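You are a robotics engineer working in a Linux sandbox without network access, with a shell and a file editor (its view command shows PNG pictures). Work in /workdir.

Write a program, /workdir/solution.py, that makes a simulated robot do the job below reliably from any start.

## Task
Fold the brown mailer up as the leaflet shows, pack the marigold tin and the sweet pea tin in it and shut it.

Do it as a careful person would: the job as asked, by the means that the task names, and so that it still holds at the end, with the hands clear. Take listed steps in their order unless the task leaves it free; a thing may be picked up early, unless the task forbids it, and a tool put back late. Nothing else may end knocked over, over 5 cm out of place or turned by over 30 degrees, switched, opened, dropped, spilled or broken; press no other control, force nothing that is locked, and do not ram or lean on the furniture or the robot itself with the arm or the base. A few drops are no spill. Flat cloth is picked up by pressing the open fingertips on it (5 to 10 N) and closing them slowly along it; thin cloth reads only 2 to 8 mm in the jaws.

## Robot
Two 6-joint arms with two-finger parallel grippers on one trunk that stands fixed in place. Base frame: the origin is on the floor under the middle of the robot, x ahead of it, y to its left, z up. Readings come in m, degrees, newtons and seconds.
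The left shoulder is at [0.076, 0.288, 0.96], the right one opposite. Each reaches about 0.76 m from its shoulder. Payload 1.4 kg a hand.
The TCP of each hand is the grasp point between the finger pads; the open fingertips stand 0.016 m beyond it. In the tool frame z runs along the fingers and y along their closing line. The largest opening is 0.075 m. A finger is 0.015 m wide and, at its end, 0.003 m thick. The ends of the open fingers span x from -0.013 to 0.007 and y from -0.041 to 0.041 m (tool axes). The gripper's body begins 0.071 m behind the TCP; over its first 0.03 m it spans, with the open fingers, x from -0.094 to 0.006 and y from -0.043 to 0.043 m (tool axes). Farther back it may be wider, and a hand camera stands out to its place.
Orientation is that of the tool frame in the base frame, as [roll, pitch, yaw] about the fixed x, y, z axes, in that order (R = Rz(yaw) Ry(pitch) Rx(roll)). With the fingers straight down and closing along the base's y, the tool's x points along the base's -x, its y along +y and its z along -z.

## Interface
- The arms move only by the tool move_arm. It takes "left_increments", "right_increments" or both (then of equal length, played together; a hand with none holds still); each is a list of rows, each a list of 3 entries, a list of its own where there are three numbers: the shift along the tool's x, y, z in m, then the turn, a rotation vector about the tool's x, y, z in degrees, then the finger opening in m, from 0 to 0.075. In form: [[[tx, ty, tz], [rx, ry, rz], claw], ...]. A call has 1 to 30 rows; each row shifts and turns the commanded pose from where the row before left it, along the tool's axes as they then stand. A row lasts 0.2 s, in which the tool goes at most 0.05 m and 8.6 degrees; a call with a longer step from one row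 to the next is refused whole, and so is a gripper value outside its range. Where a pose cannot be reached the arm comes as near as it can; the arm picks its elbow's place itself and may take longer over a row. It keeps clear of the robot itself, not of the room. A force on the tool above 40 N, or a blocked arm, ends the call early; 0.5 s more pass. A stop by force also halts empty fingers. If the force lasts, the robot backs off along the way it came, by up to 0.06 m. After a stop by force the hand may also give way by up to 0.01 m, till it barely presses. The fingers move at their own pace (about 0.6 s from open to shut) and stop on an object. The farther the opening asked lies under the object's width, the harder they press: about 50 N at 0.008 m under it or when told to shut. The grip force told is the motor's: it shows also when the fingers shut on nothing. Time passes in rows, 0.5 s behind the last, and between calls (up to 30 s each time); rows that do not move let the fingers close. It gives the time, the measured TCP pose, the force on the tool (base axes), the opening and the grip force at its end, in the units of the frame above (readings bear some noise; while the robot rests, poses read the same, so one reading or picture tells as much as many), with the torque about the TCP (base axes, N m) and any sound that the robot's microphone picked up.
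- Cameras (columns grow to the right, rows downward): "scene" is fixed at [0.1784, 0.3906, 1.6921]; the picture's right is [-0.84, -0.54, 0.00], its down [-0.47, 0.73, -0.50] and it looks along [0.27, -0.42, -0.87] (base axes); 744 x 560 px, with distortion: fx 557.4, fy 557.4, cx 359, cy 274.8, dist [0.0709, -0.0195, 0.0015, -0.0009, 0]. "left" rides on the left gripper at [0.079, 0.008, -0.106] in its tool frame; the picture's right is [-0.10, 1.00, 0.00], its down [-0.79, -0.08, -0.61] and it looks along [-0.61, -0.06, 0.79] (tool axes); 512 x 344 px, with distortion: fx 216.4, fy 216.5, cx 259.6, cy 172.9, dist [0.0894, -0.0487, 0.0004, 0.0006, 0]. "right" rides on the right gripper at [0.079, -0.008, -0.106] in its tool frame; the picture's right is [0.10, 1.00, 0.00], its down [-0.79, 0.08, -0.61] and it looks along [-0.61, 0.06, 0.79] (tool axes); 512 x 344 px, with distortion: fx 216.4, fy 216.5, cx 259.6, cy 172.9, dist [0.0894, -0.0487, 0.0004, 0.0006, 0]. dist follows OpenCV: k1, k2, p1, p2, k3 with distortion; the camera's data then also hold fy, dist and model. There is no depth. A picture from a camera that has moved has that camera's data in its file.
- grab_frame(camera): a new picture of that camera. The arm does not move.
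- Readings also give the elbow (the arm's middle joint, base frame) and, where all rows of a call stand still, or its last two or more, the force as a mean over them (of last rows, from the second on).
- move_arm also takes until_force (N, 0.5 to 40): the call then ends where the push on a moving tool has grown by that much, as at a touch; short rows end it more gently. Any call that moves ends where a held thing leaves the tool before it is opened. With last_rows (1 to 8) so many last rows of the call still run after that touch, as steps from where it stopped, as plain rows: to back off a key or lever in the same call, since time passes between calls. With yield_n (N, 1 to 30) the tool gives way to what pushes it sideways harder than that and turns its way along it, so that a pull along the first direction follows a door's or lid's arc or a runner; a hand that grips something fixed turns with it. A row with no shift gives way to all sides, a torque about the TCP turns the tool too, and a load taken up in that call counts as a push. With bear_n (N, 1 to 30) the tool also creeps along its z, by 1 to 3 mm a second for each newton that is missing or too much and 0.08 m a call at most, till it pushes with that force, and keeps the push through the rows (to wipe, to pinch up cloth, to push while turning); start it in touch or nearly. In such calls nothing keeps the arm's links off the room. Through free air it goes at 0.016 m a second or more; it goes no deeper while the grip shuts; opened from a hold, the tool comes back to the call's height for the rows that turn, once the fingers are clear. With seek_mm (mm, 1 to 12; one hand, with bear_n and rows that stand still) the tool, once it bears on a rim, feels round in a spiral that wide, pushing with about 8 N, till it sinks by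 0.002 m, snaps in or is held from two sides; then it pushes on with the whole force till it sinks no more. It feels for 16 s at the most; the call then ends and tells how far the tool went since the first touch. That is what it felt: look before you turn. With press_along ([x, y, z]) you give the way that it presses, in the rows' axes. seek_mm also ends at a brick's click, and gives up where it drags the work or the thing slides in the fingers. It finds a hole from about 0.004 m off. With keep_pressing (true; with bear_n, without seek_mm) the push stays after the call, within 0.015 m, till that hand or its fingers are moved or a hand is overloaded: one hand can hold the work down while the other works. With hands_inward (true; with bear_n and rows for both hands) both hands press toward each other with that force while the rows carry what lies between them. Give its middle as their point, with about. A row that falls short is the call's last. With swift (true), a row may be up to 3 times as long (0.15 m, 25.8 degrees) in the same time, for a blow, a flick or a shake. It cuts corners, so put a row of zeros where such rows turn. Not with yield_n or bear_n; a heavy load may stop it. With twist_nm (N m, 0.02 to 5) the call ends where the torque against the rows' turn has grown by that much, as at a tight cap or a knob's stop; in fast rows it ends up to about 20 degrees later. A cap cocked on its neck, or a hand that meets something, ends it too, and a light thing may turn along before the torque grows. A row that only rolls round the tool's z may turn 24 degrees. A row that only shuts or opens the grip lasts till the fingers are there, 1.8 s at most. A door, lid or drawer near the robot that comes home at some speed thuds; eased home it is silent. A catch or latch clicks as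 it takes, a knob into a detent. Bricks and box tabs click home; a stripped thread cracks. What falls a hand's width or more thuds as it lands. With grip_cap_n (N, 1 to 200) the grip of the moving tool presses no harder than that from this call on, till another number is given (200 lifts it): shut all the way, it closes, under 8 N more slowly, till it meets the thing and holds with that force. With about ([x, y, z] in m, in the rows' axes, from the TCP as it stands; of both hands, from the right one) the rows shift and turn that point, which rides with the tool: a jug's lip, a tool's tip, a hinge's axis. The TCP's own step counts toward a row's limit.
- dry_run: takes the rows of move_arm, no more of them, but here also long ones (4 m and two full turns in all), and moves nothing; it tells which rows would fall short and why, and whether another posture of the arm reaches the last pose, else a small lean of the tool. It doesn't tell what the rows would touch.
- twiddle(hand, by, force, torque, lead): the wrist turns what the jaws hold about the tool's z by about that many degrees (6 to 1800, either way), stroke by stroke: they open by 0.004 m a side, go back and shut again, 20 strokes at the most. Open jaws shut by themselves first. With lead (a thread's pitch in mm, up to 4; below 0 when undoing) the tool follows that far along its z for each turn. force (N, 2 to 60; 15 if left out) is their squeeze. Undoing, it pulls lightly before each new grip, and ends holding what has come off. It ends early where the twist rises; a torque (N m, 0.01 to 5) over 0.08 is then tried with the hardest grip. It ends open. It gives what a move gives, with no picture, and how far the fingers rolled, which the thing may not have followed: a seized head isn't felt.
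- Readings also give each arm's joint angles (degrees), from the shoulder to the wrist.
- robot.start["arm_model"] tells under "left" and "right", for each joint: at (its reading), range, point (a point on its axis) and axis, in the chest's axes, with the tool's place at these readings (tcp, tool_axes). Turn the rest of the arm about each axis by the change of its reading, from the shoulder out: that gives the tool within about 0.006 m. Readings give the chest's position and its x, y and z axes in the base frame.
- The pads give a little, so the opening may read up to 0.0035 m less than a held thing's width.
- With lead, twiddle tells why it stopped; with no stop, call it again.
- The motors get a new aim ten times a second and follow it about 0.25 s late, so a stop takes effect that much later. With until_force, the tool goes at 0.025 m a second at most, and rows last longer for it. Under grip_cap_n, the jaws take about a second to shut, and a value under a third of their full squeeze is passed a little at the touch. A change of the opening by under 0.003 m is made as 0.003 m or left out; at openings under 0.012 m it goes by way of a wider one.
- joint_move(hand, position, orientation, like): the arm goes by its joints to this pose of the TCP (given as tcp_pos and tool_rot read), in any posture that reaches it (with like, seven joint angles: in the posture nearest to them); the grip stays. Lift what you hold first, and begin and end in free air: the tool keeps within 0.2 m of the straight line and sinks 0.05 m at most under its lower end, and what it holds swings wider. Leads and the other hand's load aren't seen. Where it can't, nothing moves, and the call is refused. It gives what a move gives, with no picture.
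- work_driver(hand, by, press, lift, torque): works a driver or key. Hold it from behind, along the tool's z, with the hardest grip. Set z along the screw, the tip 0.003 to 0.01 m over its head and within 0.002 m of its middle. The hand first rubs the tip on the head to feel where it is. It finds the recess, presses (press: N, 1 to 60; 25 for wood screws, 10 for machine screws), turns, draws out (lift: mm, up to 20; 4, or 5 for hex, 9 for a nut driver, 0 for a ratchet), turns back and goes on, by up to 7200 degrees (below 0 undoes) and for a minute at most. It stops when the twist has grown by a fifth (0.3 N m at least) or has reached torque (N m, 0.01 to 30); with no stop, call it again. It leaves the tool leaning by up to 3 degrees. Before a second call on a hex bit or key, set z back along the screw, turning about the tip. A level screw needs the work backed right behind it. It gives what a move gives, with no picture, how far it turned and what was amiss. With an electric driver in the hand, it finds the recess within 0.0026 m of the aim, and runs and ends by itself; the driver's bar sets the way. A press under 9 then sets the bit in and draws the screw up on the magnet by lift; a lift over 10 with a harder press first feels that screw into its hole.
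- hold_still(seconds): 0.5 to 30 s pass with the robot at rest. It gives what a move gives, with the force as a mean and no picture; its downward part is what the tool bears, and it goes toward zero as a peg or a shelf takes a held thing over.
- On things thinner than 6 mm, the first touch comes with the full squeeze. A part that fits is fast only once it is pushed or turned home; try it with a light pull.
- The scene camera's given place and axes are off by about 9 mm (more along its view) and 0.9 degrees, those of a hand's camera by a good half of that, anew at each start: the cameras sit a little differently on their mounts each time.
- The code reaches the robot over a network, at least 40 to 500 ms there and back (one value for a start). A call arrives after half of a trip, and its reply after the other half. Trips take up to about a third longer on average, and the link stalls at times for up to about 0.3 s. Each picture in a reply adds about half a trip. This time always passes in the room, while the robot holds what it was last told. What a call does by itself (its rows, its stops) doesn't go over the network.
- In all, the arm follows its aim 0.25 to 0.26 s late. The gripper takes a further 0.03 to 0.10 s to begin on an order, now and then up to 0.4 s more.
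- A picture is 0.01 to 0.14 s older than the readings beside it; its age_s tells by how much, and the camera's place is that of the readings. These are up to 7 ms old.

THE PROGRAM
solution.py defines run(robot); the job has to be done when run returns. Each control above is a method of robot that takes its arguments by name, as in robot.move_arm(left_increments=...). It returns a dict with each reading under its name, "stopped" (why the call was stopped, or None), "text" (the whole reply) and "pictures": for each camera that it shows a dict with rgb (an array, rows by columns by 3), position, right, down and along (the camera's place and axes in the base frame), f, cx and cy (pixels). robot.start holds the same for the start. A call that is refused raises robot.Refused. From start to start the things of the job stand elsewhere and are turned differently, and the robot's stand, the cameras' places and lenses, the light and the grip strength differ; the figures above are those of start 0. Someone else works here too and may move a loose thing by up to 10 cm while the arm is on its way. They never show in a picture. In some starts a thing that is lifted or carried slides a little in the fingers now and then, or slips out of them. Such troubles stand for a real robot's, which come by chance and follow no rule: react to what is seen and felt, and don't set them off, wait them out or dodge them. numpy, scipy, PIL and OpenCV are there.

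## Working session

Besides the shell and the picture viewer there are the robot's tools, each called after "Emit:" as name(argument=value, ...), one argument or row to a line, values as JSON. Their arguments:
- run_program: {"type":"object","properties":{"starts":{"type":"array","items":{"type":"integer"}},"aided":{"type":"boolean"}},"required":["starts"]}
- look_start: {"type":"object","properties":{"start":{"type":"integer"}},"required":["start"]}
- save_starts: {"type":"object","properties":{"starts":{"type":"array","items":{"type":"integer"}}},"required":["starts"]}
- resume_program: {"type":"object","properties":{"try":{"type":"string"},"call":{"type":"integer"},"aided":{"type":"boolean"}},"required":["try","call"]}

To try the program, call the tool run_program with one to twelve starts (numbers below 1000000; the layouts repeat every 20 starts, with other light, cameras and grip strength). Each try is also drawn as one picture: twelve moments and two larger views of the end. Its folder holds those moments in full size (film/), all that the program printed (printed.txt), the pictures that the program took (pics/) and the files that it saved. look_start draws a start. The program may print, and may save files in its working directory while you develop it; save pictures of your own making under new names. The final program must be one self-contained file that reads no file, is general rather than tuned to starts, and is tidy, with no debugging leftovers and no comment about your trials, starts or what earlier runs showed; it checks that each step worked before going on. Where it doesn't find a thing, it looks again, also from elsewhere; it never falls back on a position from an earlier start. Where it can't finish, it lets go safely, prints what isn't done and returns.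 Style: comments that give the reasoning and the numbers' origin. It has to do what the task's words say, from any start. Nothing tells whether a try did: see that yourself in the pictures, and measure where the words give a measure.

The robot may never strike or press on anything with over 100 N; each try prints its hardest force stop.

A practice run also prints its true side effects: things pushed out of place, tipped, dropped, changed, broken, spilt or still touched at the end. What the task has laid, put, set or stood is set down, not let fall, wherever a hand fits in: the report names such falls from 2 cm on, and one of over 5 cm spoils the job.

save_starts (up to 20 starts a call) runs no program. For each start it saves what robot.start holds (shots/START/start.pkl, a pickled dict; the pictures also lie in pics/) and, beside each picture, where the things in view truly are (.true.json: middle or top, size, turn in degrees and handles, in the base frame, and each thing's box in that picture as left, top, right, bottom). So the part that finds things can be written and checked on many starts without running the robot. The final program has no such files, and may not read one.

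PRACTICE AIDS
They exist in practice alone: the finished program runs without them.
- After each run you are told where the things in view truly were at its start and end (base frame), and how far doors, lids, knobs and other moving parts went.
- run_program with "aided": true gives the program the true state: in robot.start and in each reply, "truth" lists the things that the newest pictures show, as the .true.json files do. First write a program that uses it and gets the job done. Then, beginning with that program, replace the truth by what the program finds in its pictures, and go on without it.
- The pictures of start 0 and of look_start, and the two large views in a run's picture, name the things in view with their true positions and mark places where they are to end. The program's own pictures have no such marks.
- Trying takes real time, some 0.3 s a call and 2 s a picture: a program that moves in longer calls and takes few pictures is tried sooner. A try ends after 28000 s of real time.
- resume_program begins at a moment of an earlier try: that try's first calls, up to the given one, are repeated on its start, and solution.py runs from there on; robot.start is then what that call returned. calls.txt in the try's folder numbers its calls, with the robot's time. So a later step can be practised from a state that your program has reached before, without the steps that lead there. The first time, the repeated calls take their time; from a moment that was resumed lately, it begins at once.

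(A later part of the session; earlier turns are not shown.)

```bash
cd /workdir/src; cat h_bench.py m_mover.py
```

```text
class Grip:
    """A stroke as one arm plays it, with the grasp that was chosen."""

    def __init__(self, bench, arm, stroke, G):
        self.bench, self.arm, self.stroke = bench, arm, stroke
        self.chosen, self.G, self.pinching = G, G @ pose(-arm.extra * Z), False

    def poses(self, keys):
        return [self.bench.box @ key.frame @ self.G for key in keys]

    def stations(self, run):
        keys = self.stroke.runs[run]
        return zip(self.poses(keys), [self.bench.box[:3, :3] @ key.force for key in keys])

    def come(self):
        first = self.stroke.keys[0]
        self.bench.travel(self.arm, self.poses([first])[0], 0 if self.pinching else first.gap)

    def play(self, run, gap=None, step=7, swing=5, **options):
        """Plays a run, given by its name or as keys."""
        keys = self.stroke.runs[run] if isinstance(run, str) else run
        gap = 0 if self.pinching else [key.gap for key in keys] if gap is None else gap
        self.arm.move(self.poses(keys), gap,
                      [self.bench.box[:3, :3] @ key.force for key in keys], step=step, swing=swing, **options)

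    def pinch(self, run, force):
        """Shuts the jaws where a run ends. With a cap on their force they take about a second over it."""
        self.pinching = True
        self.play(self.stroke.runs[run][-1:], grip_cap_n=force)
        self.arm.read(self.arm.robot.hold_still(seconds=0.7))

    def take_hold(self):
        self.play("near", step=20, free=True)
        if "shut" in self.stroke.runs:
            self.pinch("shut", 20)
        else:
            self.play("press", step=3)

    def let_go(self):
        self.pinching = False
        self.play(self.stroke.runs["away"][:1], grip_cap_n=200)
        self.play("away", step=10)

    def insist(self, run, beyond=0):
        """Pushes on until the fingertips read as being at a run's last key, or so far `beyond` it."""
        key, more = self.stroke.runs[run][-1], 0
        for _ in range(4):
            tips = inverse(self.bench.box) @ self.arm.pose() @ inverse(self.G)
            lag = beyond + (key.frame - tips)[:3, 3] @ unit(key.force)
            if lag < 1 or more > 14:
                break
            more = min(more + lag, 15)
            self.arm.move(self.bench.box @ pose(more * unit(key.force)) @ key.frame @ self.G, key.gap,
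                          self.bench.box[:3, :3] @ key.force, step=4)


class Bench:
    """The two arms and what is known of the table; moves the hands about without knocking anything."""

    def __init__(self, robot):
        self.robot = robot
        self.arms = {hand: Arm(robot, hand) for hand in ("left", "right")}
        self.arms["left"].partner, self.arms["right"].partner = self.arms["right"], self.arms["left"]
        self.box, self.angles = None, {}
        self.guesses = []       # what else the folds may be, after a step and before it has been looked at
        self.things, self.edge = {}, 0      # whatever else stands on the table, and the x of its near edge

    def margin(self, boxes, card):
        """How far the card keeps from other things and from the robot, and its floor from the table's edge."""
        nearest = lambda points: (boxes[:, 0, :3] @ points.T).min(1, initial=1e3) + boxes[:, 0, 3]
        return np.min([room_among(self.things.values(), boxes, card), nearest(corners("floor")) - self.edge,
                       nearest(card[card[:, 2] > 100]) - BEAM, nearest(card.mean(0)[None]) - self.edge - 25], 0)

    def rest_pose(self, arm):
        side = -arm.chain.sense
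        return pose(vec(300, 530 * side, TABLE + 215), turn(Z, 20 * side) @ jaws(Y))

    def room_for(self, arm, gap):
        """A function that tells how clear the arm and its load keep of everything, at the worst of some poses."""
        other = arm.partner
        points = np.vstack([arm_points(other.pose(), other.gap, other.chain.balls(other.pose()))] +
                           [apply(self.box, card_points({**self.angles, **guess}))
                            for guess in [{}, *self.guesses] if self.box is not None])

        def room(poses):
            load = np.vstack([apply(T, arm.load) for T in poses])
            return min(arm_room(self.things.values(), arm, poses, gap).min(), cdist(load, points).min(initial=99),
                       *(thing.distance(load).min(initial=99) for thing in self.things.values()),
                       *(min(hand_clearance(T, gap, points), apply(T, HAND_CORNERS)[:, 2].min() - TABLE,
                             wrist_clearance(balls, points, TABLE)) for T, balls in zip(poses, arm.chain.balls(poses))))

        return room

    def travel(self, arm, T, gap=None):
        """Through free air, straight by the joints or by the shortest detour over the table that keeps clear."""
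        opening = arm.opening if gap is None else gap
        room, first, last = self.room_for(arm, arm.gap if len(arm.load) else opening), arm.aim, arm.posture(T)
        need = min(20, room(np.array([arm.goal(), T])) - 3)
        clear = lambda poses: arm.slack(poses).min() > -3 and room(poses) > need
        lifts = [vec(0, -a, b, c, 0, 0) for a in (0, 12, 24, 36) for b, c in ((0, 0), (-15, 15), (15, 0))]
        bound = lambda q: np.clip(q, *(arm.chain.limits + [3, -3]).T)
        rest = arm.posture(self.rest_pose(arm))
        ways = [[first, bound(first + a), *via, bound(last + b), last] for a in lifts for b in lifts for via in ([], [rest])]
        ways.sort(key=lambda way: abs(np.diff(way, axis=0) * vec(1, 1, 1, 0.5, 0.5, 0.2)).sum())
        known = {}
        for way in ways:
            legs = [(a, b) for a, b in zip(way, way[1:]) if abs(a - b).max() > 0.01]
            for a, b in legs:
                key = (a.tobytes(), b.tobytes())
                known[key] = known[key] if key in known else clear(np.array(arm.between(a, b)))
                if not known[key]:
                    break
            else:
                arm.move([P for a, b in legs for P in arm.between(a, b)] + [T], opening, step=45, swing=8, free=True)
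                return arm.make_sure()
        raise NoWay(f"there is no free way for the {arm.hand} hand")

    def withdraw(self, arm):
        """Backs a hand out of whatever it was doing, along its fingers or else upward."""
        T, room = arm.pose(), self.room_for(arm, arm.gap)
        if room(T[None]) > 12 and not arm.push.any():
            return
        with suppress(Trouble):
            arm.move(T, min(arm.gap + 12 * (arm.gap > 0.8), 75), grip_cap_n=200)
        ways = [nudge(T, np.r_[75 * unit(way), 0, 0, 0]) for way in (-T[:3, 2], Z - T[:3, 2], Z, Z + X - T[:3, 2])]
        for away in sorted(ways, key=lambda away: arm.slack(away[None])[0] < 0):
            with suppress(Trouble):
                return arm.move(away, step=8)

    def park(self, arm):
        if np.linalg.norm(difference(arm.goal(), self.rest_pose(arm))) > 5:
            self.travel(arm, self.rest_pose(arm))


PLACES = np.array(list(product(range(225, 560, 25), range(-30, 451, 30), range(-180, 180, 15))), float)
BOXES = np.array([placed(*place) for place in PLACES])
# Where a hand may press the blank, as long as the wall that the spot hangs on lies flat.
DRAG_SPOTS = [(None, 115, 0), (None, 50, -35), ("front", 105, -75), ("back", 105, 75), ("back", 50, 130), ("back", 50, 190)]
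MOVE_COST = 7       # so much merit is given up rather than move the box
GOOD_ENOUGH = 1.5   # some 7 degrees of slack and 7 mm of room


def turned_near(place, other):
    """The same place, with its yaw counted so that it is within half a turn of the other's."""
    return place - 360 * np.round((place - other)[..., 2:] / 360) * Z


def haul(place, other):
    """How far apart two places of the box are; a degree counts as 3 mm."""
    return np.linalg.norm((turned_near(place, other) - other) * [1, 1, 3], axis=-1)


def arc(place, other):
    """The box's poses on the even curve from one place to another, on which it turns about a fixed pole."""
    *chord, swing = turned_near(other, place) - place
    parts = np.linspace(0, 1, int(haul(place, other) / 14) + 2)[1:]
    lengths = parts * np.sinc(parts * swing / 360) / np.sinc(swing / 360)
    shifts = lengths[:, None] * (turn(Z, (parts - 1) * swing / 2) @ vec(*chord, 0))
    return pose(vec(*place[:2], TABLE) + shifts, turn(Z, place[2] + parts * swing))


class Mover(Surveyor):
    """The arms cannot point back at their shoulders, so the box has to be turned and shifted to suit each step."""

    def __init__(self, robot):
        super().__init__(robot)
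        self.charts = {}
        self.tried = defaultdict(list)      # for each task, where the box lay at each attempt

    def outlook(self, tasks):
        """What each place is worth for these tasks to come, if the box is moved whenever that pays."""
        worth = np.zeros(len(PLACES))
        for task in reversed(tasks):
            if task.name not in self.charts:
                self.charts[task.name] = task.step(task.before).chart(BOXES, self)
            worth += self.charts[task.name] - self.charts[task.name].max()
            worth = np.maximum(worth - worth.max(), -MOVE_COST)
        return worth

    def way_to(self, goal):
        """The first leg of a free way for the box, which may go round one corner; None if there is no such way."""
        now, card = placement(self.box), thinned(card_points(self.angles, RIMS), 8)
        margin = min(15, self.margin(self.box[None], card)[0] - 2)
        corners = PLACES[self.margin(BOXES, card) > 15]
        for corner in [goal, *corners[np.argsort(haul(corners, now) + haul(corners, goal))[:600]]]:
            if haul(now, corner) > 5 and self.margin(np.vstack([arc(now, corner), arc(corner, goal)]), card).min() > margin:
                return list(inverse(self.box) @ arc(now, corner))
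        return None

    def best_place(self, step, chart, later):
        worth = chart - chart.max() + self.outlook(later) - haul(PLACES, placement(self.box)) / 150
        for _ in range(25):
            k = worth.argmax()
            if chart[k] <= NO_GO / 2:
                break
            plan = step.plan(BOXES[k], self)
            if plan and plan[0] > chart[k] - 4 and self.way_to(PLACES[k]):
                return PLACES[k]
            worth[haul(PLACES, PLACES[k]) < 50] -= 3       # its neighbours are likely to fail alike
            worth[k] = -np.inf
        raise NoWay("there is no place for the box where the arms can work on it")

    def arrange(self, task, later):
        """Returns the grips for a task, once the box lies where it can be done, and not where it has failed twice."""
        goal = None
        shunned = lambda places: sum(8 * (haul(places, place) < 70) for place in self.tried[task.name][1:])
        for _ in range(10):
            step, now = task.step(self.angles), placement(self.box)
            chart, plan = step.chart(BOXES, self) - shunned(PLACES), step.plan(self.box, self)
            arrived = goal is not None and haul(now, goal) < 25
            if plan and (arrived or plan[0] - shunned(now) > min(chart.max() - MOVE_COST, GOOD_ENOUGH)):
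                return plan[1:]
            try:
                if goal is None or arrived:
                    goal = self.best_place(step, chart, later)
                self.slide_toward(goal)
            except NoWay:
                if plan:
                    return plan[1:]
                raise
        raise Trouble("the box does not get to its place")

    def drag_steps(self, way):
        """Two fingertips of one hand only skid when they try to turn the blank; so each hand takes a spot of its own.
        These are the steps for the three handiest pairs of spots."""
        spots = [vec(side * u, v, 0) for side in (-1, 1) for wall, u, v in DRAG_SPOTS if self.angles.get(wall, 0) < 5]
        lie = np.array([apply(T, spots) for T in (self.box, self.box @ way[-1])])
        far = [np.linalg.norm(lie[..., :2] - handy, axis=-1).max(0) ** 2 for handy in ((380, 330), (380, -330))]
        pairs = sorted((left + right, k, m) for (k, left), (m, right) in product(*map(enumerate, far))
                       if np.linalg.norm(spots[k] - spots[m]) > 190)
        return [Step(self.angles, drag_stroke(way, spots[k]), drag_stroke(way, spots[m]), ["left"]) for _, k, m in pairs[:3]]

    def slide_toward(self, goal):
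        """Slides the box as far along its way as the hands can in one go."""
        way = self.way_to(goal) or []
        for count in range(len(way), 0, -max(1, len(way) // 8)):
            steps = (self.drag_steps(way[:count]) if self.angles.get("front", 0) < 60 else
                     [Step(self.angles, carry_stroke(way[:count], len(self.locked) > 10))])
            plan = next(filter(None, (step.plan(self.box, self, -20) for step in steps)), None)
            if plan:
                break
        else:
            raise NoWay("no hand can slide the box")
        _, grip, mate = plan
        self.begin(grip, mate).take_hold()
        self.trail = [self.box] + [self.box @ T for T in way[:count]]
        if mate:
            grip.arm.move_together(zip(grip.stations("slide"), mate.stations("slide")))
            mate.let_go()
        else:
            grip.play("slide", step=20)
        grip.let_go()
        self.box = self.box @ way[count - 1]
        self.inspect()

    def begin(self, grip, holder=None):
        """Brings the hands to their strokes; each checks with its own camera where the box is before it goes down."""
        self.park(grip.arm if holder else grip.arm.partner)
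        if holder:
            holder.come()
            self.aim_at_box(holder.arm)
            holder.take_hold()
        grip.come()
        self.aim_at_box(grip.arm)
        return grip
```

```bash
cd /workdir/src; cat n_job.py o_run.py
```

```text
class Folder(Mover):
    """How each stroke is played."""

    def prise(self, name, grip):
        """As the jaws close, the inner tip draws the card against the outer one, and then sticks and slips by turns.
        The roll has to begin while it sticks, and before it has got far onto the flap, which it would hold down."""
        grip.play("near", step=20, free=True)
        grip.arm.settle()
        grip.play("land", step=3)
        tilt = 3
        for notches in range(6, -2, -1):
            grip.play([prise_key(name, notches, max(0, (notches - 5) * NOTCH), tilt, press=22)], step=3)
            tilt += np.clip(0.2 * (grip.arm.grip - 7), -0.6, 0.6)       # at about 7 N, both tips bear alike
            if notches <= 1 and grip.arm.grip >= 8:
                break
        grip.play(prise_roll(name, notches), swing=5.5)
        grip.play("away", step=8)

    def wedge(self, grip):
        grip.play("near", step=15, free=True)
        grip.arm.settle()
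        grip.play("under", step=3)

    def overfold(self, grip, beyond=0):
        grip.play("over")
        grip.insist("over", beyond)
        grip.play("back")
        grip.play("away", step=12)

    def raise_wall(self, grip):
        self.wedge(grip)
        grip.play("rise")
        self.overfold(grip, 4)      # under 7 N the arm bends by about that much, which its readings do not show

    def fold_ear(self, grip):
        grip.play("near", step=15, free=True)
        grip.arm.settle()
        self.overfold(grip)

    def raise_flap(self, grip):
        self.wedge(grip)
        grip.play("rise")
        grip.play("back")
        grip.play("away", step=12)

    def roll_flap(self, side, grip):
        grip.play("near", step=15, free=True)
        grip.play("over")
        grip.play("down", step=4)
        clicks = grip.arm.clicks
        grip.play("shut")
        grip.pinch("shut", 4)
        for key in grip.stroke.runs["home"]:
            if grip.arm.clicks == clicks:
                grip.play([key])
        grip.play(grip.stroke.runs["away"][:1])
        grip.let_go()
        if grip.arm.clicks > clicks:
            self.clicked.add(side)

    def fold_wing(self, grip):
        grip.play("near", step=15, free=True)
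        grip.arm.settle()
        grip.play("sweep")
        grip.play("shut")
        grip.pinch("shut", 50)
        grip.let_go()

    def bend_tuck(self, grip):
        grip.play("near", step=15, free=True)
        grip.pinch("shut", 15)
        grip.play("bend", step=10, swing=7)
        grip.play("back", step=10, swing=7)
        grip.let_go()

    def packing(self, name, angles):
        """The step that puts a tin down: at one end of the box, or well beside the tin that is already there."""
        place = self.things[name].place[:3, 3]
        arm = min(self.arms.values(), key=lambda arm: np.linalg.norm(arm.chain.points[0] - place))
        u = next((-np.sign(u) * np.clip(68 - abs(u), 36, 47) for u, _, _ in self.packed.values()), 72 * TINS.index(name) - 36)
        return pack_step((u, -3), arm.hand, angles)

    def reach_for(self, name, put):
        """Brings the open hand over a tin, with the same lean that setting it down needs, so that it stays level."""
        arm, things = put.arm, self.things
        picking = lambda grasps: tin_stroke(apply(inverse(self.box), things[name].place[:3, 3] + (things[name].height - TIN_HEIGHT) * Z),
                                            grasps, 75, 50).among(self.angles)
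        for _ in range(3):
            stroke = picking([(pose(0 * Z, turn(Z, way)) @ put.chosen, 0) for way in range(0, 360, 10)])
            self.things = {key: thing for key, thing in things.items() if key not in (name, "board")}
            G, self.things = stroke.choose(arm, self.box, self)[1], things
            if G is None:
                raise Trouble(f"the {name} is out of reach")
            Grip(self, arm, stroke, G).come()
            before = things.pop(name).place[:3, 3]
            now = self.note_tin(name, self.look(arm.hand), before[:2], 120)
            if now is None or name in self.packed:
                break
            if np.linalg.norm(now - before) < 12:
                return Grip(self, arm, picking([(G, 0)]), G)
        raise Trouble(f"the {name} is not where it was")

    def set_down(self, grip):
        grip.pinching = True
        grip.come()
        grip.arm.settle()
        grip.play("near", step=10)
        grip.play("down", step=3)
        grip.arm.load = np.zeros((0, 3))
        grip.let_go()

    def pack(self, name, put):
        arm, pick = put.arm, self.reach_for(name, put)
        holding = lambda: 2 * TIN_RADIUS - 12 < arm.gap < 2 * TIN_RADIUS + 5
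        pick.play("near", step=15, free=True)
        arm.settle()
        pick.play("down")
        pick.pinch("down", 25)
        tin = self.things.pop(name)
        if not holding():
            pick.let_go()
            raise Trouble(f"the {name} was missed")
        arm.load = apply(inverse(arm.pose()) @ tin.place, ring(TIN_RADIUS, tin.height - TIN_HEIGHT))
        try:
            pick.play("away", step=12)
            put.pinching = True
            put.come()
            self.aim_at_box(arm)
        except Trouble:
            if holding():
                self.set_down(pick)
            raise
        finally:
            if not holding():
                arm.load = np.zeros((0, 3))
        if not holding():
            raise Trouble(f"the {name} has slipped out")
        self.set_down(put)
        self.note_tin(name, self.look(arm.hand), self.box[:2, 3], 120)

    def lower_lid(self, grip):
        grip.play("near", step=15, free=True)
        grip.play("draw")
        grip.play("away")

    def shut_lid(self, grip):
        grip.play("near", step=15, free=True)
        grip.arm.settle()
        grip.play("draw", step=5)
        grip.play("press", step=4)
        grip.play("away", step=12)


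# `done` is asked with the number of attempts so far; `guesses` are the folds after a success and after usual failures;
# `before` are the folds at its beginning if all goes as expected.
Task = namedtuple("Task", "name done step work guesses before")
SIDES = ("left", "right")
ATTEMPTS = 8


class Job(Folder):
    """Always does the first thing that the pictures show to be still undone."""

    def __init__(self, robot):
        super().__init__(robot)
        self.tasks, self.clicked = [], set()
        self.list_tasks()

    def add(self, name, done, step, work, *guesses):
        before = {name: angle for task in self.tasks for guess in task.guesses[:1] for name, angle in guess.items()}
        self.tasks.append(Task(name, done, step, work, guesses, before))

    def past(self, *limits):
        """A test for any one of some folds being past its angle; each attempt makes that 1 degree easier."""
        return lambda attempts: any(self.angles.get(name, 0) > angle - attempts for name, angle in limits)

    def list_tasks(self):
        """In the leaflet's order, after the four free edges have been prised off the table."""
        for name, root in (("left inner", "left outer"), ("right inner", "right outer"), ("front", "front"), ("tuck", "back")):
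            self.add(f"prise the {name} flap", self.past((name, 9), (root, 30)), partial(prise_step, name),
                     partial(self.prise, name), {name: 12})
        ears = lambda wall: {f"{side} {wall} ear": -38 for side in SIDES}
        self.add("raise the back wall", self.past(("back", 76), ("left back ear", 30)), partial(wall_step, "back"), self.raise_wall,
                 {"back": 95, "lid": -7, "tuck": 7, "left wing": 0, "right wing": 0, **ears("back")})
        self.add("raise the front wall", self.past(("front", 76), ("left front ear", 30)), partial(wall_step, "front"), self.raise_wall,
                 {"front": 95, **ears("front")})
        for side, wall in product(SIDES, ("back", "front")):
            name = f"{side} {wall} ear"
            self.add(f"fold the {name} in", self.past((name, 68), (f"{side} outer", 35)), partial(ear_step, name),
                     self.fold_ear, {name: 85})
        for side in SIDES:      # an outer wall only stays up once its inner wall has latched
            self.add(f"raise the {side} flap", self.past((f"{side} outer", 35)), partial(flap_step, side), self.raise_flap,
                     side_angles(side, 50, 14, 14))
            self.add(f"roll the {side} flap in", lambda attempts, side=side: f"{side} inner" in self.locked,
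                     partial(roll_step, side), partial(self.roll_flap, side),
                     side_angles(side, 90, 90, 90), side_angles(side, 65, 45, 45))
        for side in SIDES:
            self.add(f"fold the {side} wing", self.past((f"{side} wing", 92), ("lid", 15)), partial(wing_step, side),
                     self.fold_wing, {f"{side} wing": 97, "lid": -5})
        self.add("bend the tuck", self.past(("tuck", 42), ("lid", 15)), tuck_step, self.bend_tuck, {"lid": -23, "tuck": 49})
        for name in TINS:
            self.add(f"pack the {name}", lambda attempts, name=name: name in self.packed, partial(self.packing, name),
                     partial(self.pack, name))
        self.add("lower the lid", self.past(("lid", 15)), lower_step, self.lower_lid, {"lid": 26, "tuck": 50})
        self.add("shut the lid", self.past(("lid", 84)), lid_step, self.shut_lid,
                 {"lid": 90, "tuck": 90, "left wing": 92, "right wing": 92}, {"lid": 35, "tuck": 60})

    def undone(self):
        return [task for task in self.tasks if not task.done(len(self.tried[task.name]))]

    def attempt(self, task, later):
        try:
            grip, holder = self.arrange(task, later)
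        finally:
            self.tried[task.name].append(placement(self.box))
        self.begin(grip, holder)
        self.guesses = list(task.guesses)
        task.work(grip)
        if holder:
            holder.let_go()

    def take_stock(self):
        """A side counts as latched when it stands square and its tabs have clicked, or have been pressed home twice."""
        for arm in self.arms.values():
            self.withdraw(arm)
        self.inspect()
        for side in SIDES:
            home = side_angles(side, 90, 90, 90)
            outer, top, inner = (self.angles.get(f"{side} {part}", 0) for part in ("outer", "top", "inner"))
            if outer > 80 and outer + top + inner > 255 and (side in self.clicked or len(self.tried[f"roll the {side} flap in"]) > 1):
                self.locked.update(home)
                self.angles.update(home)
        for name in TINS:
            if name not in self.things and name not in self.packed:
                self.seek_tin(name, [self.look("scene")])

    def finish(self):
        self.survey()
        while self.undone():
            task, *later = self.undone()
            if len(self.tried[task.name]) == ATTEMPTS:
                raise Trouble(f"{ATTEMPTS} attempts to {task.name} have failed")
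            try:
                self.attempt(task, later)
            except Trouble as trouble:
                print(f"Could not {task.name}: {trouble}.")
            self.take_stock()

    def stand_clear(self):
        """Lowers what a hand may still hold till it rests, lets go, and takes both hands away."""
        for arm in self.arms.values():
            if len(arm.load):
                with suppress(Trouble):
                    arm.move(raised(arm.goal(), TABLE - apply(arm.goal(), arm.load)[:, 2].min()), step=5, until_force=15)
                arm.load = np.zeros((0, 3))
                arm.move(arm.pose(), 75)
            self.withdraw(arm)
        for arm in self.arms.values():
            with suppress(Trouble):
                self.park(arm)


def run(robot):
    job = Job(robot)
    try:
        job.finish()
    except (Trouble, robot.Refused) as trouble:
        print(f"Stopped: {trouble}. Not done: {', '.join(task.name for task in job.undone())}.")
    job.stand_clear()
```

```bash
cd /workdir/src; cat d_cam.py d_fit.py e_flat.py e_state.py e_things.py
```

```text
def camera_pose(picture):
    axes = np.c_[picture["right"], picture["down"], picture["along"]]
    return pose(1000 * np.array(picture["position"]), Rotation.from_matrix(axes).as_matrix())


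def project(picture, camera, points):
    local = (np.asarray(points, float) - camera[:3, 3]) @ camera[:3, :3]
    depth = np.maximum(local[..., 2], 1)
    x, y = local[..., 0] / depth, local[..., 1] / depth
    k1, k2, p1, p2, k3 = picture["dist"]
    r2 = np.minimum(x * x + y * y, 2.2)       # beyond the picture's corners the polynomial would fold back
    radial = 1 + r2 * (k1 + r2 * (k2 + r2 * k3))
    xd = x * radial + 2 * p1 * x * y + p2 * (r2 + 2 * x * x)
    yd = y * radial + p1 * (r2 + 2 * y * y) + 2 * p2 * x * y
    return np.stack([picture["f"] * xd + picture["cx"], picture["fy"] * yd + picture["cy"]], -1)


def read_at(image, pixels):
    """The image's values between its pixels, and 0 outside it."""
    flat = pixels.reshape(-1, 2).astype(np.float32)
    rows = np.resize(flat, (len(flat) // 4096 + 1, min(len(flat), 4096) or 1, 2))      # remap wants a picture's shape
    return cv2.remap(image, rows, None, cv2.INTER_LINEAR).ravel()[:len(flat)].reshape(pixels.shape[:-1])


def grid(xs, ys, z):
    return np.stack(np.broadcast_arrays(np.asarray(xs, float)[:, None], ys, z), -1)


class View:
    """A picture and its camera's pose. Colours are logarithms of ratios, which shadow and exposure leave alone,
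    and count from the grey table's (the `cast`). Card is then 0.4 to 0.9 warmer than the table."""

    def __init__(self, picture, camera, doubt, robot_parts, cast=None):
        self.picture, self.camera, self.doubt = picture, camera, np.repeat(doubt, 3)
        red, green, blue = np.log(cv2.GaussianBlur(picture["rgb"].astype(np.float32), (0, 0), 0.6) + 8).transpose(2, 0, 1)
        self.light = (red + green + blue) / 3
        covered = self.cover(robot_parts)
        spots = self.pixels(grid(np.arange(230, 520, 6), np.arange(-300, 500, 6), TABLE))
        spots = spots[read_at(1 - covered.astype(np.float32), spots) > 0.99]
        light, warmth, redness = (read_at(image, spots) for image in (self.light, red - blue, red - green))
        if cast is None:
            bright = light > np.median(light) - 0.3
            grey = bright & (abs(warmth - np.percentile(warmth[bright], 20)) < 0.1)
            cast = np.median(warmth[grey]), np.median(redness[grey])
        self.cast, self.warmth, self.redness = cast, red - blue - cast[0], red - green - cast[1]
        grey = abs(warmth - cast[0]) < 0.1
        table = np.percentile(light[grey], 70) if grey.sum() > 200 else np.percentile(self.light, 90)
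        self.light -= table
        brown = (self.warmth > 0.3) & (self.light > -2)
        # Card only gets warmer than 0.7 in deep shade. The robot's dark parts are wider than a line of shadow.
        garish = (self.warmth > 0.55 - 0.55 * self.light) & (self.warmth > 0.75) | (abs(self.redness - 0.42 * self.warmth) > 0.2)
        odd = cv2.morphologyEx((garish | ~brown & (self.light < -0.75)).astype(np.uint8), cv2.MORPH_OPEN, np.ones((5, 5)))
        self.known = 1 - cv2.dilate((odd | covered & ~brown).astype(np.float32), np.ones((3, 3)))
        self.card = np.clip(self.warmth / 0.21 - 1, -1, 1) * self.known     # 1 on card, -1 off it, 0 where one can't tell
        self.evidence = self.card

    def pixels(self, points):
        return project(self.picture, self.camera, points)

    def discount(self, bare):
        """Floor, wood and print may look like card, so its colour only counts in front of the bare table."""
        picture, (height, width) = self.picture, self.light.shape
        matrix = np.array([[picture["f"], 0, picture["cx"]], [0, picture["fy"], picture["cy"]], Z])
        pixels = grid(np.arange(1.5, height, 4), np.arange(1.5, width, 4), 0)[..., 1::-1]
        flat = cv2.undistortPoints(pixels.reshape(-1, 1, 2).copy(), matrix, np.array(picture["dist"]))[:, 0]
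        rays = np.c_[flat, np.ones(len(flat))] @ self.camera[:3, :3].T
        spots = self.camera[:3, 3] + rays * (TABLE - self.camera[2, 3]) / np.minimum(rays[:, 2:], -1e-3)
        self.evidence = np.minimum(self.card, cv2.resize(bare(spots).reshape(pixels.shape[:2]).astype(np.float32), (width, height)))

    def cover(self, parts):
        """The pixels that these convex things cover, each given by points on it."""
        mask = np.zeros(self.light.shape, np.uint8)
        for points in parts:
            points = points[(points - self.camera[:3, 3]) @ self.camera[:3, 2] > 12]
            if len(points) > 2:
                cv2.fillConvexPoly(mask, cv2.convexHull(np.clip(self.pixels(points), -3000, 3000).astype(np.int32)), 1)
        return mask > 0
NAMES = list(PANELS)
HINGES = NAMES[1:]
LABEL_CORNER = vec(-200, -110)


def panel_labels():
    """A map of the flat blank, 2 pixels to the mm, with each panel's number; -1 is no card."""
    labels = np.full((750, 800), -1, np.int32)
    for k, name in enumerate(NAMES):
        cv2.fillPoly(labels, [np.round(2 * (corners(name)[:, :2] - LABEL_CORNER)).astype(np.int32)], k)
    return labels


LABELS = panel_labels()


def label_at(points):
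    u, v = np.moveaxis(np.round(2 * (np.clip(points[..., :2], LABEL_CORNER, (199, 264)) - LABEL_CORNER)).astype(int), -1, 0)
    return LABELS[v, u]


def descends(name, hinge):
    return name is not None and (name == hinge or descends(PANELS[name][0], hinge))


def edge_samples(pitch=4):
    """Points along all edges, creases counted once: the panel, the point, the way out, and the panel next to it."""
    samples = []
    for k, name in enumerate(NAMES):
        rim = corners(name)
        sense = np.sign(np.cross(rim, np.roll(rim, -1, 0))[:, 2].sum())
        for a, b in zip(rim, np.roll(rim, -1, 0)):
            count, out = round(np.linalg.norm(b - a) / pitch), sense * np.cross(unit(b - a), Z)
            for point in a + np.outer((np.arange(count) + 0.5) / max(count, 1), b - a):
                beside = label_at(point + 2.5 * out)
                if beside < 0 or PANELS[NAMES[beside]][0] != name:
                    samples.append((k, point, out, beside))
    return map(np.array, zip(*samples))


EDGE_PANEL, EDGE_POINT, EDGE_OUT, EDGE_BESIDE = edge_samples()
MOVED_BY = np.array([[descends(name, hinge) for hinge in HINGES] for name in NAMES])[EDGE_PANEL]


class Shape:
    """The box in one state, in the base frame."""

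    def __init__(self, box, angles):
        self.box, self.angles = box, angles
        self.poses = box @ np.array(list(panel_poses(angles).values()))
        level = self.poses[:, :3, 2] @ self.poses[:, :3, 2].T > cos(20)
        self.used = (EDGE_BESIDE < 0) | ~level[EDGE_PANEL, EDGE_BESIDE]       # a flat crease or slit hardly shows
        T = self.poses[EDGE_PANEL[self.used]]
        self.points = (T[:, :3, :3] @ EDGE_POINT[self.used, :, None])[..., 0] + T[:, :3, 3]
        self.out, self.normal = (T[:, :3, :3] @ EDGE_OUT[self.used, :, None])[..., 0], T[:, :3, 2]

    def hits(self, eye, points):
        """For each panel and each ray from the eye: how far behind the ray's point it meets the panel, else nan."""
        R, origin = self.poses[:, :3, :3], self.poses[:, None, :3, 3]
        start, rays = (eye - origin) @ R, (points - eye) @ R
        reach = (CARD / 2 - start[..., 2]) / np.where(rays[..., 2] == 0, 1e-9, rays[..., 2])
        met = (reach > 0) & (label_at(start + reach[..., None] * rays) == np.arange(len(R))[:, None])
        return np.where(met, (reach - 1) * np.linalg.norm(points - eye, axis=1), np.nan)

    def edges(self, view, reach):
        """Looks across each visible edge, up to `reach` pixels either way, for where the picture has it.

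        Returns which samples these are, their pixels per mm across the edge (as a vector in the base frame),
        how many pixels further out the edge is seen, and how clearly, from 0 to 1.
        """
        eye = view.camera[:3, 3]
        at = view.pixels(self.points)
        seen = np.nonzero((read_at(view.known, at) > 0.5) & ((self.points - eye) @ view.camera[:3, 2] > 40))[0]
        seen = seen[~(self.hits(eye, self.points[seen]) < -1.2).any(0)]
        points, at, out = self.points[seen], at[seen], self.out[seen]
        rate = np.stack([view.pixels(points + 0.1 * axis) - at for axis in (X, Y, Z)], -1) / 0.1
        along = (rate @ np.cross(out, self.normal[seen])[..., None])[..., 0]
        across = along[:, ::-1] * [1, -1] / (np.linalg.norm(along, axis=1, keepdims=True) + 1e-9)
        slope = (across[:, None] @ rate)[:, 0]
        sense = np.where((slope * out).sum(1) < 0, -1, 1)[:, None]
        across, slope = across * sense, slope * sense
        at = at + across * CARD / 2 * abs((slope * self.normal[seen]).sum(1, keepdims=True))
        beyond = points + 3 * slope / (slope ** 2).sum(1, keepdims=True)
        inner = ~np.isnan(self.hits(eye, beyond)).all(0)      # there is more card behind, so only its shade differs
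        steps = np.arange(-reach - 2, reach + 2.1, 0.5)
        lines = at[:, None] + steps[:, None] * across[:, None]
        card, light, known = (read_at(image, lines) for image in (view.card, view.light, view.known))
        drop = np.where(inner[:, None], abs(light[:, 1:-5] - light[:, 5:-1]) / 0.22 * (np.minimum(card[:, :-6], card[:, 6:]) > 0),
                        (card[:, :-6] - card[:, 6:]) / 1.3) * (np.minimum(known[:, :-6], known[:, 6:]) > 0.9)
        peaks = (drop[:, 1:-1] >= drop[:, :-2]) & (drop[:, 1:-1] >= drop[:, 2:])
        offsets = steps[4:-4]
        clear = np.clip(drop[:, 1:-1], 0, 1) * peaks * (1 - 0.5 * (offsets / reach) ** 2)
        k, rows = clear.argmax(1), np.arange(len(seen))
        a, b, c = (drop[rows, k + i] for i in range(3))
        finer = np.clip(0.25 * (c - a) / np.maximum(2 * b - a - c, 1e-6), -0.25, 0.25)
        size = np.minimum(np.linalg.norm(along, axis=1) * 4 / 2.5, 1)      # samples under 2.5 pixels apart tell less
        judged = known[:, [len(steps) // 2 - 4, len(steps) // 2 + 4]].min(1) > 0.5
        # Shades differ all over the card, so an inner edge is only told from its neighbours at close range.
        return seen, slope, offsets[k] + finer, clear[rows, k], size * judged * np.where(inner, 0.6 * (reach < 7), 1)

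    def outline(self, view):
        """The pixels that the box covers."""
        mask = np.zeros(view.light.shape, np.uint8)
        for T, rim in zip(self.poses, RIMS.values()):
            points = apply(T, rim)
            points = points[(points - view.camera[:3, 3]) @ view.camera[:3, 2] > 15]
            if len(points) > 2:
                cv2.fillPoly(mask, [np.round(4 * np.clip(view.pixels(points), -3000, 3000)).astype(np.int32)], 1, shift=2)
        return mask

    def score(self, views, reach=3):
        """How well the views bear this state out: card under its outline, and edges where it has them."""
        total = 0
        for view in views:
            clear, weight = self.edges(view, reach)[3:]
            total += (weight * (clear - 0.4)).sum() + cv2.sumElems(view.evidence * self.outline(view))[0] / 25
        return total

    def rates(self, seen, slope):
        """Pixels across each edge per unit of the box's x, y and yaw and of each fold angle."""
        points = self.points[seen]
        pivots = np.array([self.box[:3, 3]] + [apply(T, (*PANELS[name][1], CARD / 2)) for name, T in zip(HINGES, self.poses[1:])])
        axes = np.array([Z] + [T[:3, :3] @ PANELS[name][2] for name, T in zip(HINGES, self.poses[1:])])
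        turns = np.radians((np.cross(axes, points[:, None] - pivots) * slope[:, None]).sum(2))
        return np.c_[slope[:, :2], turns[:, 0], turns[:, 1:] * MOVED_BY[self.used][seen]]


def fit(shape, views, doubt, reaches=(8, 5, 3, 2, 2)):
    """Draws the model's edges onto the pictures' by least squares, and lets each camera give by its own doubt.

    `doubt` says how far x, y, yaw and each fold angle may be off. Returns the new shape, the covariance of all
    that was fitted, and the views with their cameras set right.
    """
    views, count = [copy(view) for view in views], len(doubt)
    cameras, place = [view.camera for view in views], placement(shape.box)
    first = np.array([shape.angles.get(name, 0) for name in HINGES])
    prior = np.concatenate([doubt] + [view.doubt for view in views]) ** -2.0
    change = np.zeros(len(prior))
    for reach in reaches:
        normal, pull = np.diag(prior), -prior * change
        for k, view in enumerate(views):
            seen, slope, miss, clear, weight = shape.edges(view, reach)
            rates = np.zeros((len(seen), len(prior)))
            rates[:, :count] = shape.rates(seen, slope)
            rates[:, count + 6 * k:][:, :6] = -np.c_[slope, np.radians(np.cross(shape.points[seen] - view.camera[:3, 3], slope))]
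            # Neighbouring samples err alike, so each counts as good to 1.5 pixels only.
            weight = weight * np.clip(2 * clear - 0.3, 0, 1) / (1 + (2.5 * miss / reach) ** 2) / 1.5 ** 2
            normal, pull = normal + rates.T @ (weight[:, None] * rates), pull + rates.T @ (weight * miss)
        change += np.linalg.solve(normal, pull)
        shape = Shape(placed(*place + change[:3]), {name: angle for name, angle in zip(HINGES, first + change[3:count])
                                                      if name in shape.angles})
        for view, camera, six in zip(views, cameras, change[count:].reshape(-1, 6)):
            view.camera = nudge(camera, six)
    return shape, np.linalg.inv(normal), views


def search(views, image, points, place, spans, steps, signs=1):
    """Tries a pattern of points all round a place. Returns where the images that `image` draws from the views
    are highest at the points (lowest, where the sign is negative), and the sum of each view's mean there."""
    xs, ys, yaws = (at + np.arange(-span, span + 0.1, step) for at, span, step in zip(place, spans, steps))
    images, spots = [image(view) for view in views], grid(xs, ys, TABLE)[:, :, None]
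    shares = np.array([sum((read_at(image, view.pixels(spots + points @ turn(Z, yaw).T)) * signs).mean(2)
                           for view, image in zip(views, images)) for yaw in yaws])
    yaw, x, y = np.unravel_index(shares.argmax(), shares.shape)
    return vec(xs[x], ys[y], yaws[yaw]), shares.max()


def fingertip_marks(gap):
    """The fingertips' corners that stand highest in the hand camera's picture, in the tool's frame."""
    return np.array([[6.2, side * (gap / 2 + 1.2), 16] for side in (-1, 1)])


def find_fingertip(picture, near):
    """The top of the dark finger that reaches up to about this pixel, or None."""
    grey = picture["rgb"].astype(np.float32).mean(2)
    x, y = np.round(near).astype(int)
    patch = cv2.resize(grey[y - 16:y + 26, x - 16:x + 16], None, fx=4, fy=4, interpolation=cv2.INTER_CUBIC)
    dark, light = np.percentile(patch[-24:], 12), np.median(patch[:24])
    labels = cv2.connectedComponents((patch < (dark + light) / 2).astype(np.uint8))[1]
    if light < 1.4 * dark or not labels[-1].any():
        return None
    finger = labels == np.bincount(labels[-1][labels[-1] > 0]).argmax()
    top = np.argmax(finger.sum(1) >= 6)
    if top == 0:
        return None
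    return vec(x - 16 + (np.nonzero(finger[top:top + 6])[1].mean() + 0.5) / 4 - 0.5, y - 16 + top / 4 - 0.5)


def calibrate(shots, touches, box):
    """Fits the arms' joint offsets, camera mounts and finger lengths, and returns the flat blank's place
    with how many mm each shot is left off.

    A shot is (arm, joints, camera as seen in the blank's frame, its information, fingertips' marks and pixels, picture),
    a touch is (arm, joints, the tool's point that was on the card).
    """
    arms = list(dict.fromkeys(shot[0] for shot in shots))
    spread = np.tile([1.5, 1.5, 1.5, 2.5, 2.5, 2.5, 4, 4, 4, 0.7, 0.7, 0.7, 2], len(arms))     # by the robot's data sheet

    def misses(x):
        for arm, own in zip(arms, x[3:].reshape(-1, 13)):
            arm.offset, arm.mount, arm.extra = own[:6], nudge(arm.given_mount, own[6:12]), own[12]
        out = [x[3:] / spread]
        for arm, q, camera, weights, marks, pixels, picture in shots:
            out.append(weights @ difference(arm.chain.forward(q + arm.offset) @ arm.mount, placed(*x[:3]) @ camera))
            out.append((project(picture, arm.mount, marks) - pixels).ravel() / 1.5)
        for arm, q, point in touches:
            out.append([(apply(arm.chain.forward(q + arm.offset), point + arm.extra * Z)[2] - TABLE - CARD) / 0.3])
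        return np.concatenate(out)

    first = [placement(box)] + [np.r_[arm.offset, difference(arm.given_mount, arm.mount), arm.extra] for arm in arms]
    best = least_squares(misses, np.concatenate(first), loss="soft_l1", f_scale=2).x
    misses(best)
    box = placed(*best[:3])
    return box, [np.linalg.norm(apply(arm.chain.forward(q + arm.offset) @ arm.mount @ inverse(camera), FLAT) - apply(box, FLAT), axis=1).mean()
                 for arm, q, camera, *_ in shots]


# Ever finer searches for the box's x, y and yaw: how far each goes either way, and in what steps.
SEARCHES = [((260, 400, 180), (20, 20, 12)), ((120, 120, 40), (12, 12, 8)), ((24, 24, 8), (4, 4, 2)), ((4, 4, 2), (1, 1, 1))]


def swung(shape, views, name, changes):
    """Tries one fold at other angles; the outer panels swing along, or keep their heading."""
    children = [child for child in shape.angles if PANELS[child][0] == name and np.array_equal(PANELS[child][2], PANELS[name][2])]
    tried = [(change, {name: shape.angles[name] + change, **{child: shape.angles[child] - change for child in kept}})
             for change in changes for kept in ([[], children] if children and change else [[]])]
    shapes = [(change, Shape(shape.box, {**shape.angles, **folds})) for change, folds in tried]
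    return max(shapes, key=lambda pair: pair[1].score(views) - 0.15 * abs(pair[0]))[1]


def estimate(shape, views, worked, locked, searches):
    """The state near this one that the views bear out best, with the views set right.
    The `worked` folds may be far off."""
    marks = thinned(card_points(shape.angles, RIMS), 20), 1
    place = narrow_down(views, lambda view: view.evidence, marks, placement(shape.box), *searches)[0]
    shape = max(shape, Shape(placed(*place), shape.angles), key=lambda shape: shape.score(views))
    doubt = [8, 8, 3] + [1e-3 if name in locked or name not in shape.angles else 10 if name in worked else 4 for name in HINGES]
    for changes in ((-45, -32, -21, -11, 0, 11, 21, 32, 45), (-12, -6, 0, 6, 12)):
        for name in HINGES:
            if name in worked and name not in locked:
                shape = swung(shape, views, name, changes)
        shape, _, fitted = fit(shape, views, doubt, (10, 7, 5, 3, 2, 2))
    return shape, fitted


def agreement(shape, views):
    """The share of the edges that the views have where this state puts them, and how many could be judged."""
    clear, weight = np.hstack([shape.edges(view, 2)[3:] for view in views])
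    return clear @ weight / (weight.sum() + 1), weight.sum()


TINS = ("marigold tin", "sweet pea tin")


def ring(radius, height, count=16):
    return np.array([(radius * cos(a), radius * sin(a), height) for a in np.arange(count) * 360 / count])


def pattern(inside, outside):
    """Points for `search`, with signs that make a perfect match come to 1 in each view."""
    count = len(inside) + len(outside)
    return np.vstack([inside, outside]), np.repeat((count / len(inside), -count / len(outside)), (len(inside), len(outside)))


def narrow_down(views, image, marks, place, *stages):
    for spans, steps in stages:
        place, share = search(views, image, marks[0], place, spans, steps, marks[1])
    return place, share


def lid_colour(name, view):
    """The marigold's lid is orange, which is redder than card or yellow cloth; the sweet pea's is purple."""
    if name == "marigold tin":
        return np.clip((view.warmth - 0.75) / 0.2, 0, 1) * np.clip((view.redness - 0.3 * view.warmth) / 0.08, 0, 1)
    return np.clip((view.redness - 0.42 * view.warmth - 0.14) / 0.12, 0, 1) * (view.warmth < 0.25) * (view.light > -1.7)


def find_tin(name, views, near, span, foot):
    """A lid shows as a ring of colour round its white label. Returns the tin's place, or None."""
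    marks = pattern(ring(23, foot + TIN_HEIGHT - 2), ring(38, foot + TIN_HEIGHT - 4))
    place, share = narrow_down(views, lambda view: lid_colour(name, view), marks, (*near, 0), ((span, span, 0), (4, 4, 1)))
    marks = pattern(ring(24, foot + TIN_HEIGHT - 4, 40), ring(29, foot + TIN_HEIGHT - 4, 40))
    finer = narrow_down(views, lambda view: lid_colour(name, view), marks, place, ((5, 5, 0), (0.5, 0.5, 1)))[0]
    return placed(*finer) if share > 0.33 else None


def find_board(views, near):
    """The 110 x 200 mm board under the tins, by its card-coloured rim; None if that does not show."""
    rim = lambda u, v: [(a * u, b * v, BOARD) for a, b in product(np.linspace(-1, 1, 7), repeat=2) if 1 in (abs(a), abs(b))]
    place, share = narrow_down(views, lambda view: view.card / 2, pattern(rim(48, 93), rim(66, 111)), near,
                               ((104, 104, 36), (8, 8, 6)), ((6, 6, 4), (2, 2, 2)))
    return placed(*place) if share > 0.45 else None


def find_leaflet(views, near):
    """The middle of the leaflet's foot, or None. The sheet is 434 mm wide and leans back by 30 degrees;
    its nine drawings, 138 mm apart and 88 above each other, are darker than the paper between them."""
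    on_sheet = lambda spots: [((up + b) * sin(30), across + a, (up + b) * cos(30))
                              for across in (-138, 0, 138) for up in (50, 138, 226) for a, b in spots]
    marks = pattern(on_sheet(list(product((-18, 0, 18), (-14, 4)))), on_sheet([(-62, -24), (62, -24), (-62, 8), (62, 8), (50, 36)]))
    place, share = narrow_down(views, lambda view: -np.clip(view.light, -0.8, 0.6) * view.known, marks, near,
                               ((150, 210, 32), (15, 21, 8)), ((15, 18, 6), (5, 6, 2)))
    return placed(*place) if share > 0.2 else None


def find_edge(views, blank):
    """The x of the table's near edge: the line before the blank's middle where most views change from smooth grey."""
    xs, ys = blank[0] - np.arange(80, 230, 2.0), np.arange(-350, 351, 10.0)
    best = 0, xs[0]
    for slant in np.arange(-0.06, 0.061, 0.01):
        spots, total = grid(xs, blank[1] + ys, TABLE) + np.outer(slant * ys, X), 0
        for view in views:
            light, warmth, known = (read_at(image, view.pixels(spots + vec(-4, 4, 12)[:, None, None, None] * X))
                                    for image in (view.light, view.warmth, view.known))
            step = np.minimum(abs(np.diff(light, axis=0)) + 2 * abs(np.diff(warmth, axis=0)), 0.25)
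            total += ((step[0] - step[1]) * (known.min(0) > 0.9) * (abs(warmth[1]) < 0.12) * (warmth[0] < 0.35)).sum(1)
        best = max(best, (total.max(), xs[total.argmax()] + 150 * abs(slant)))
    return best[1] if best[0] > 4 else xs[0]
```

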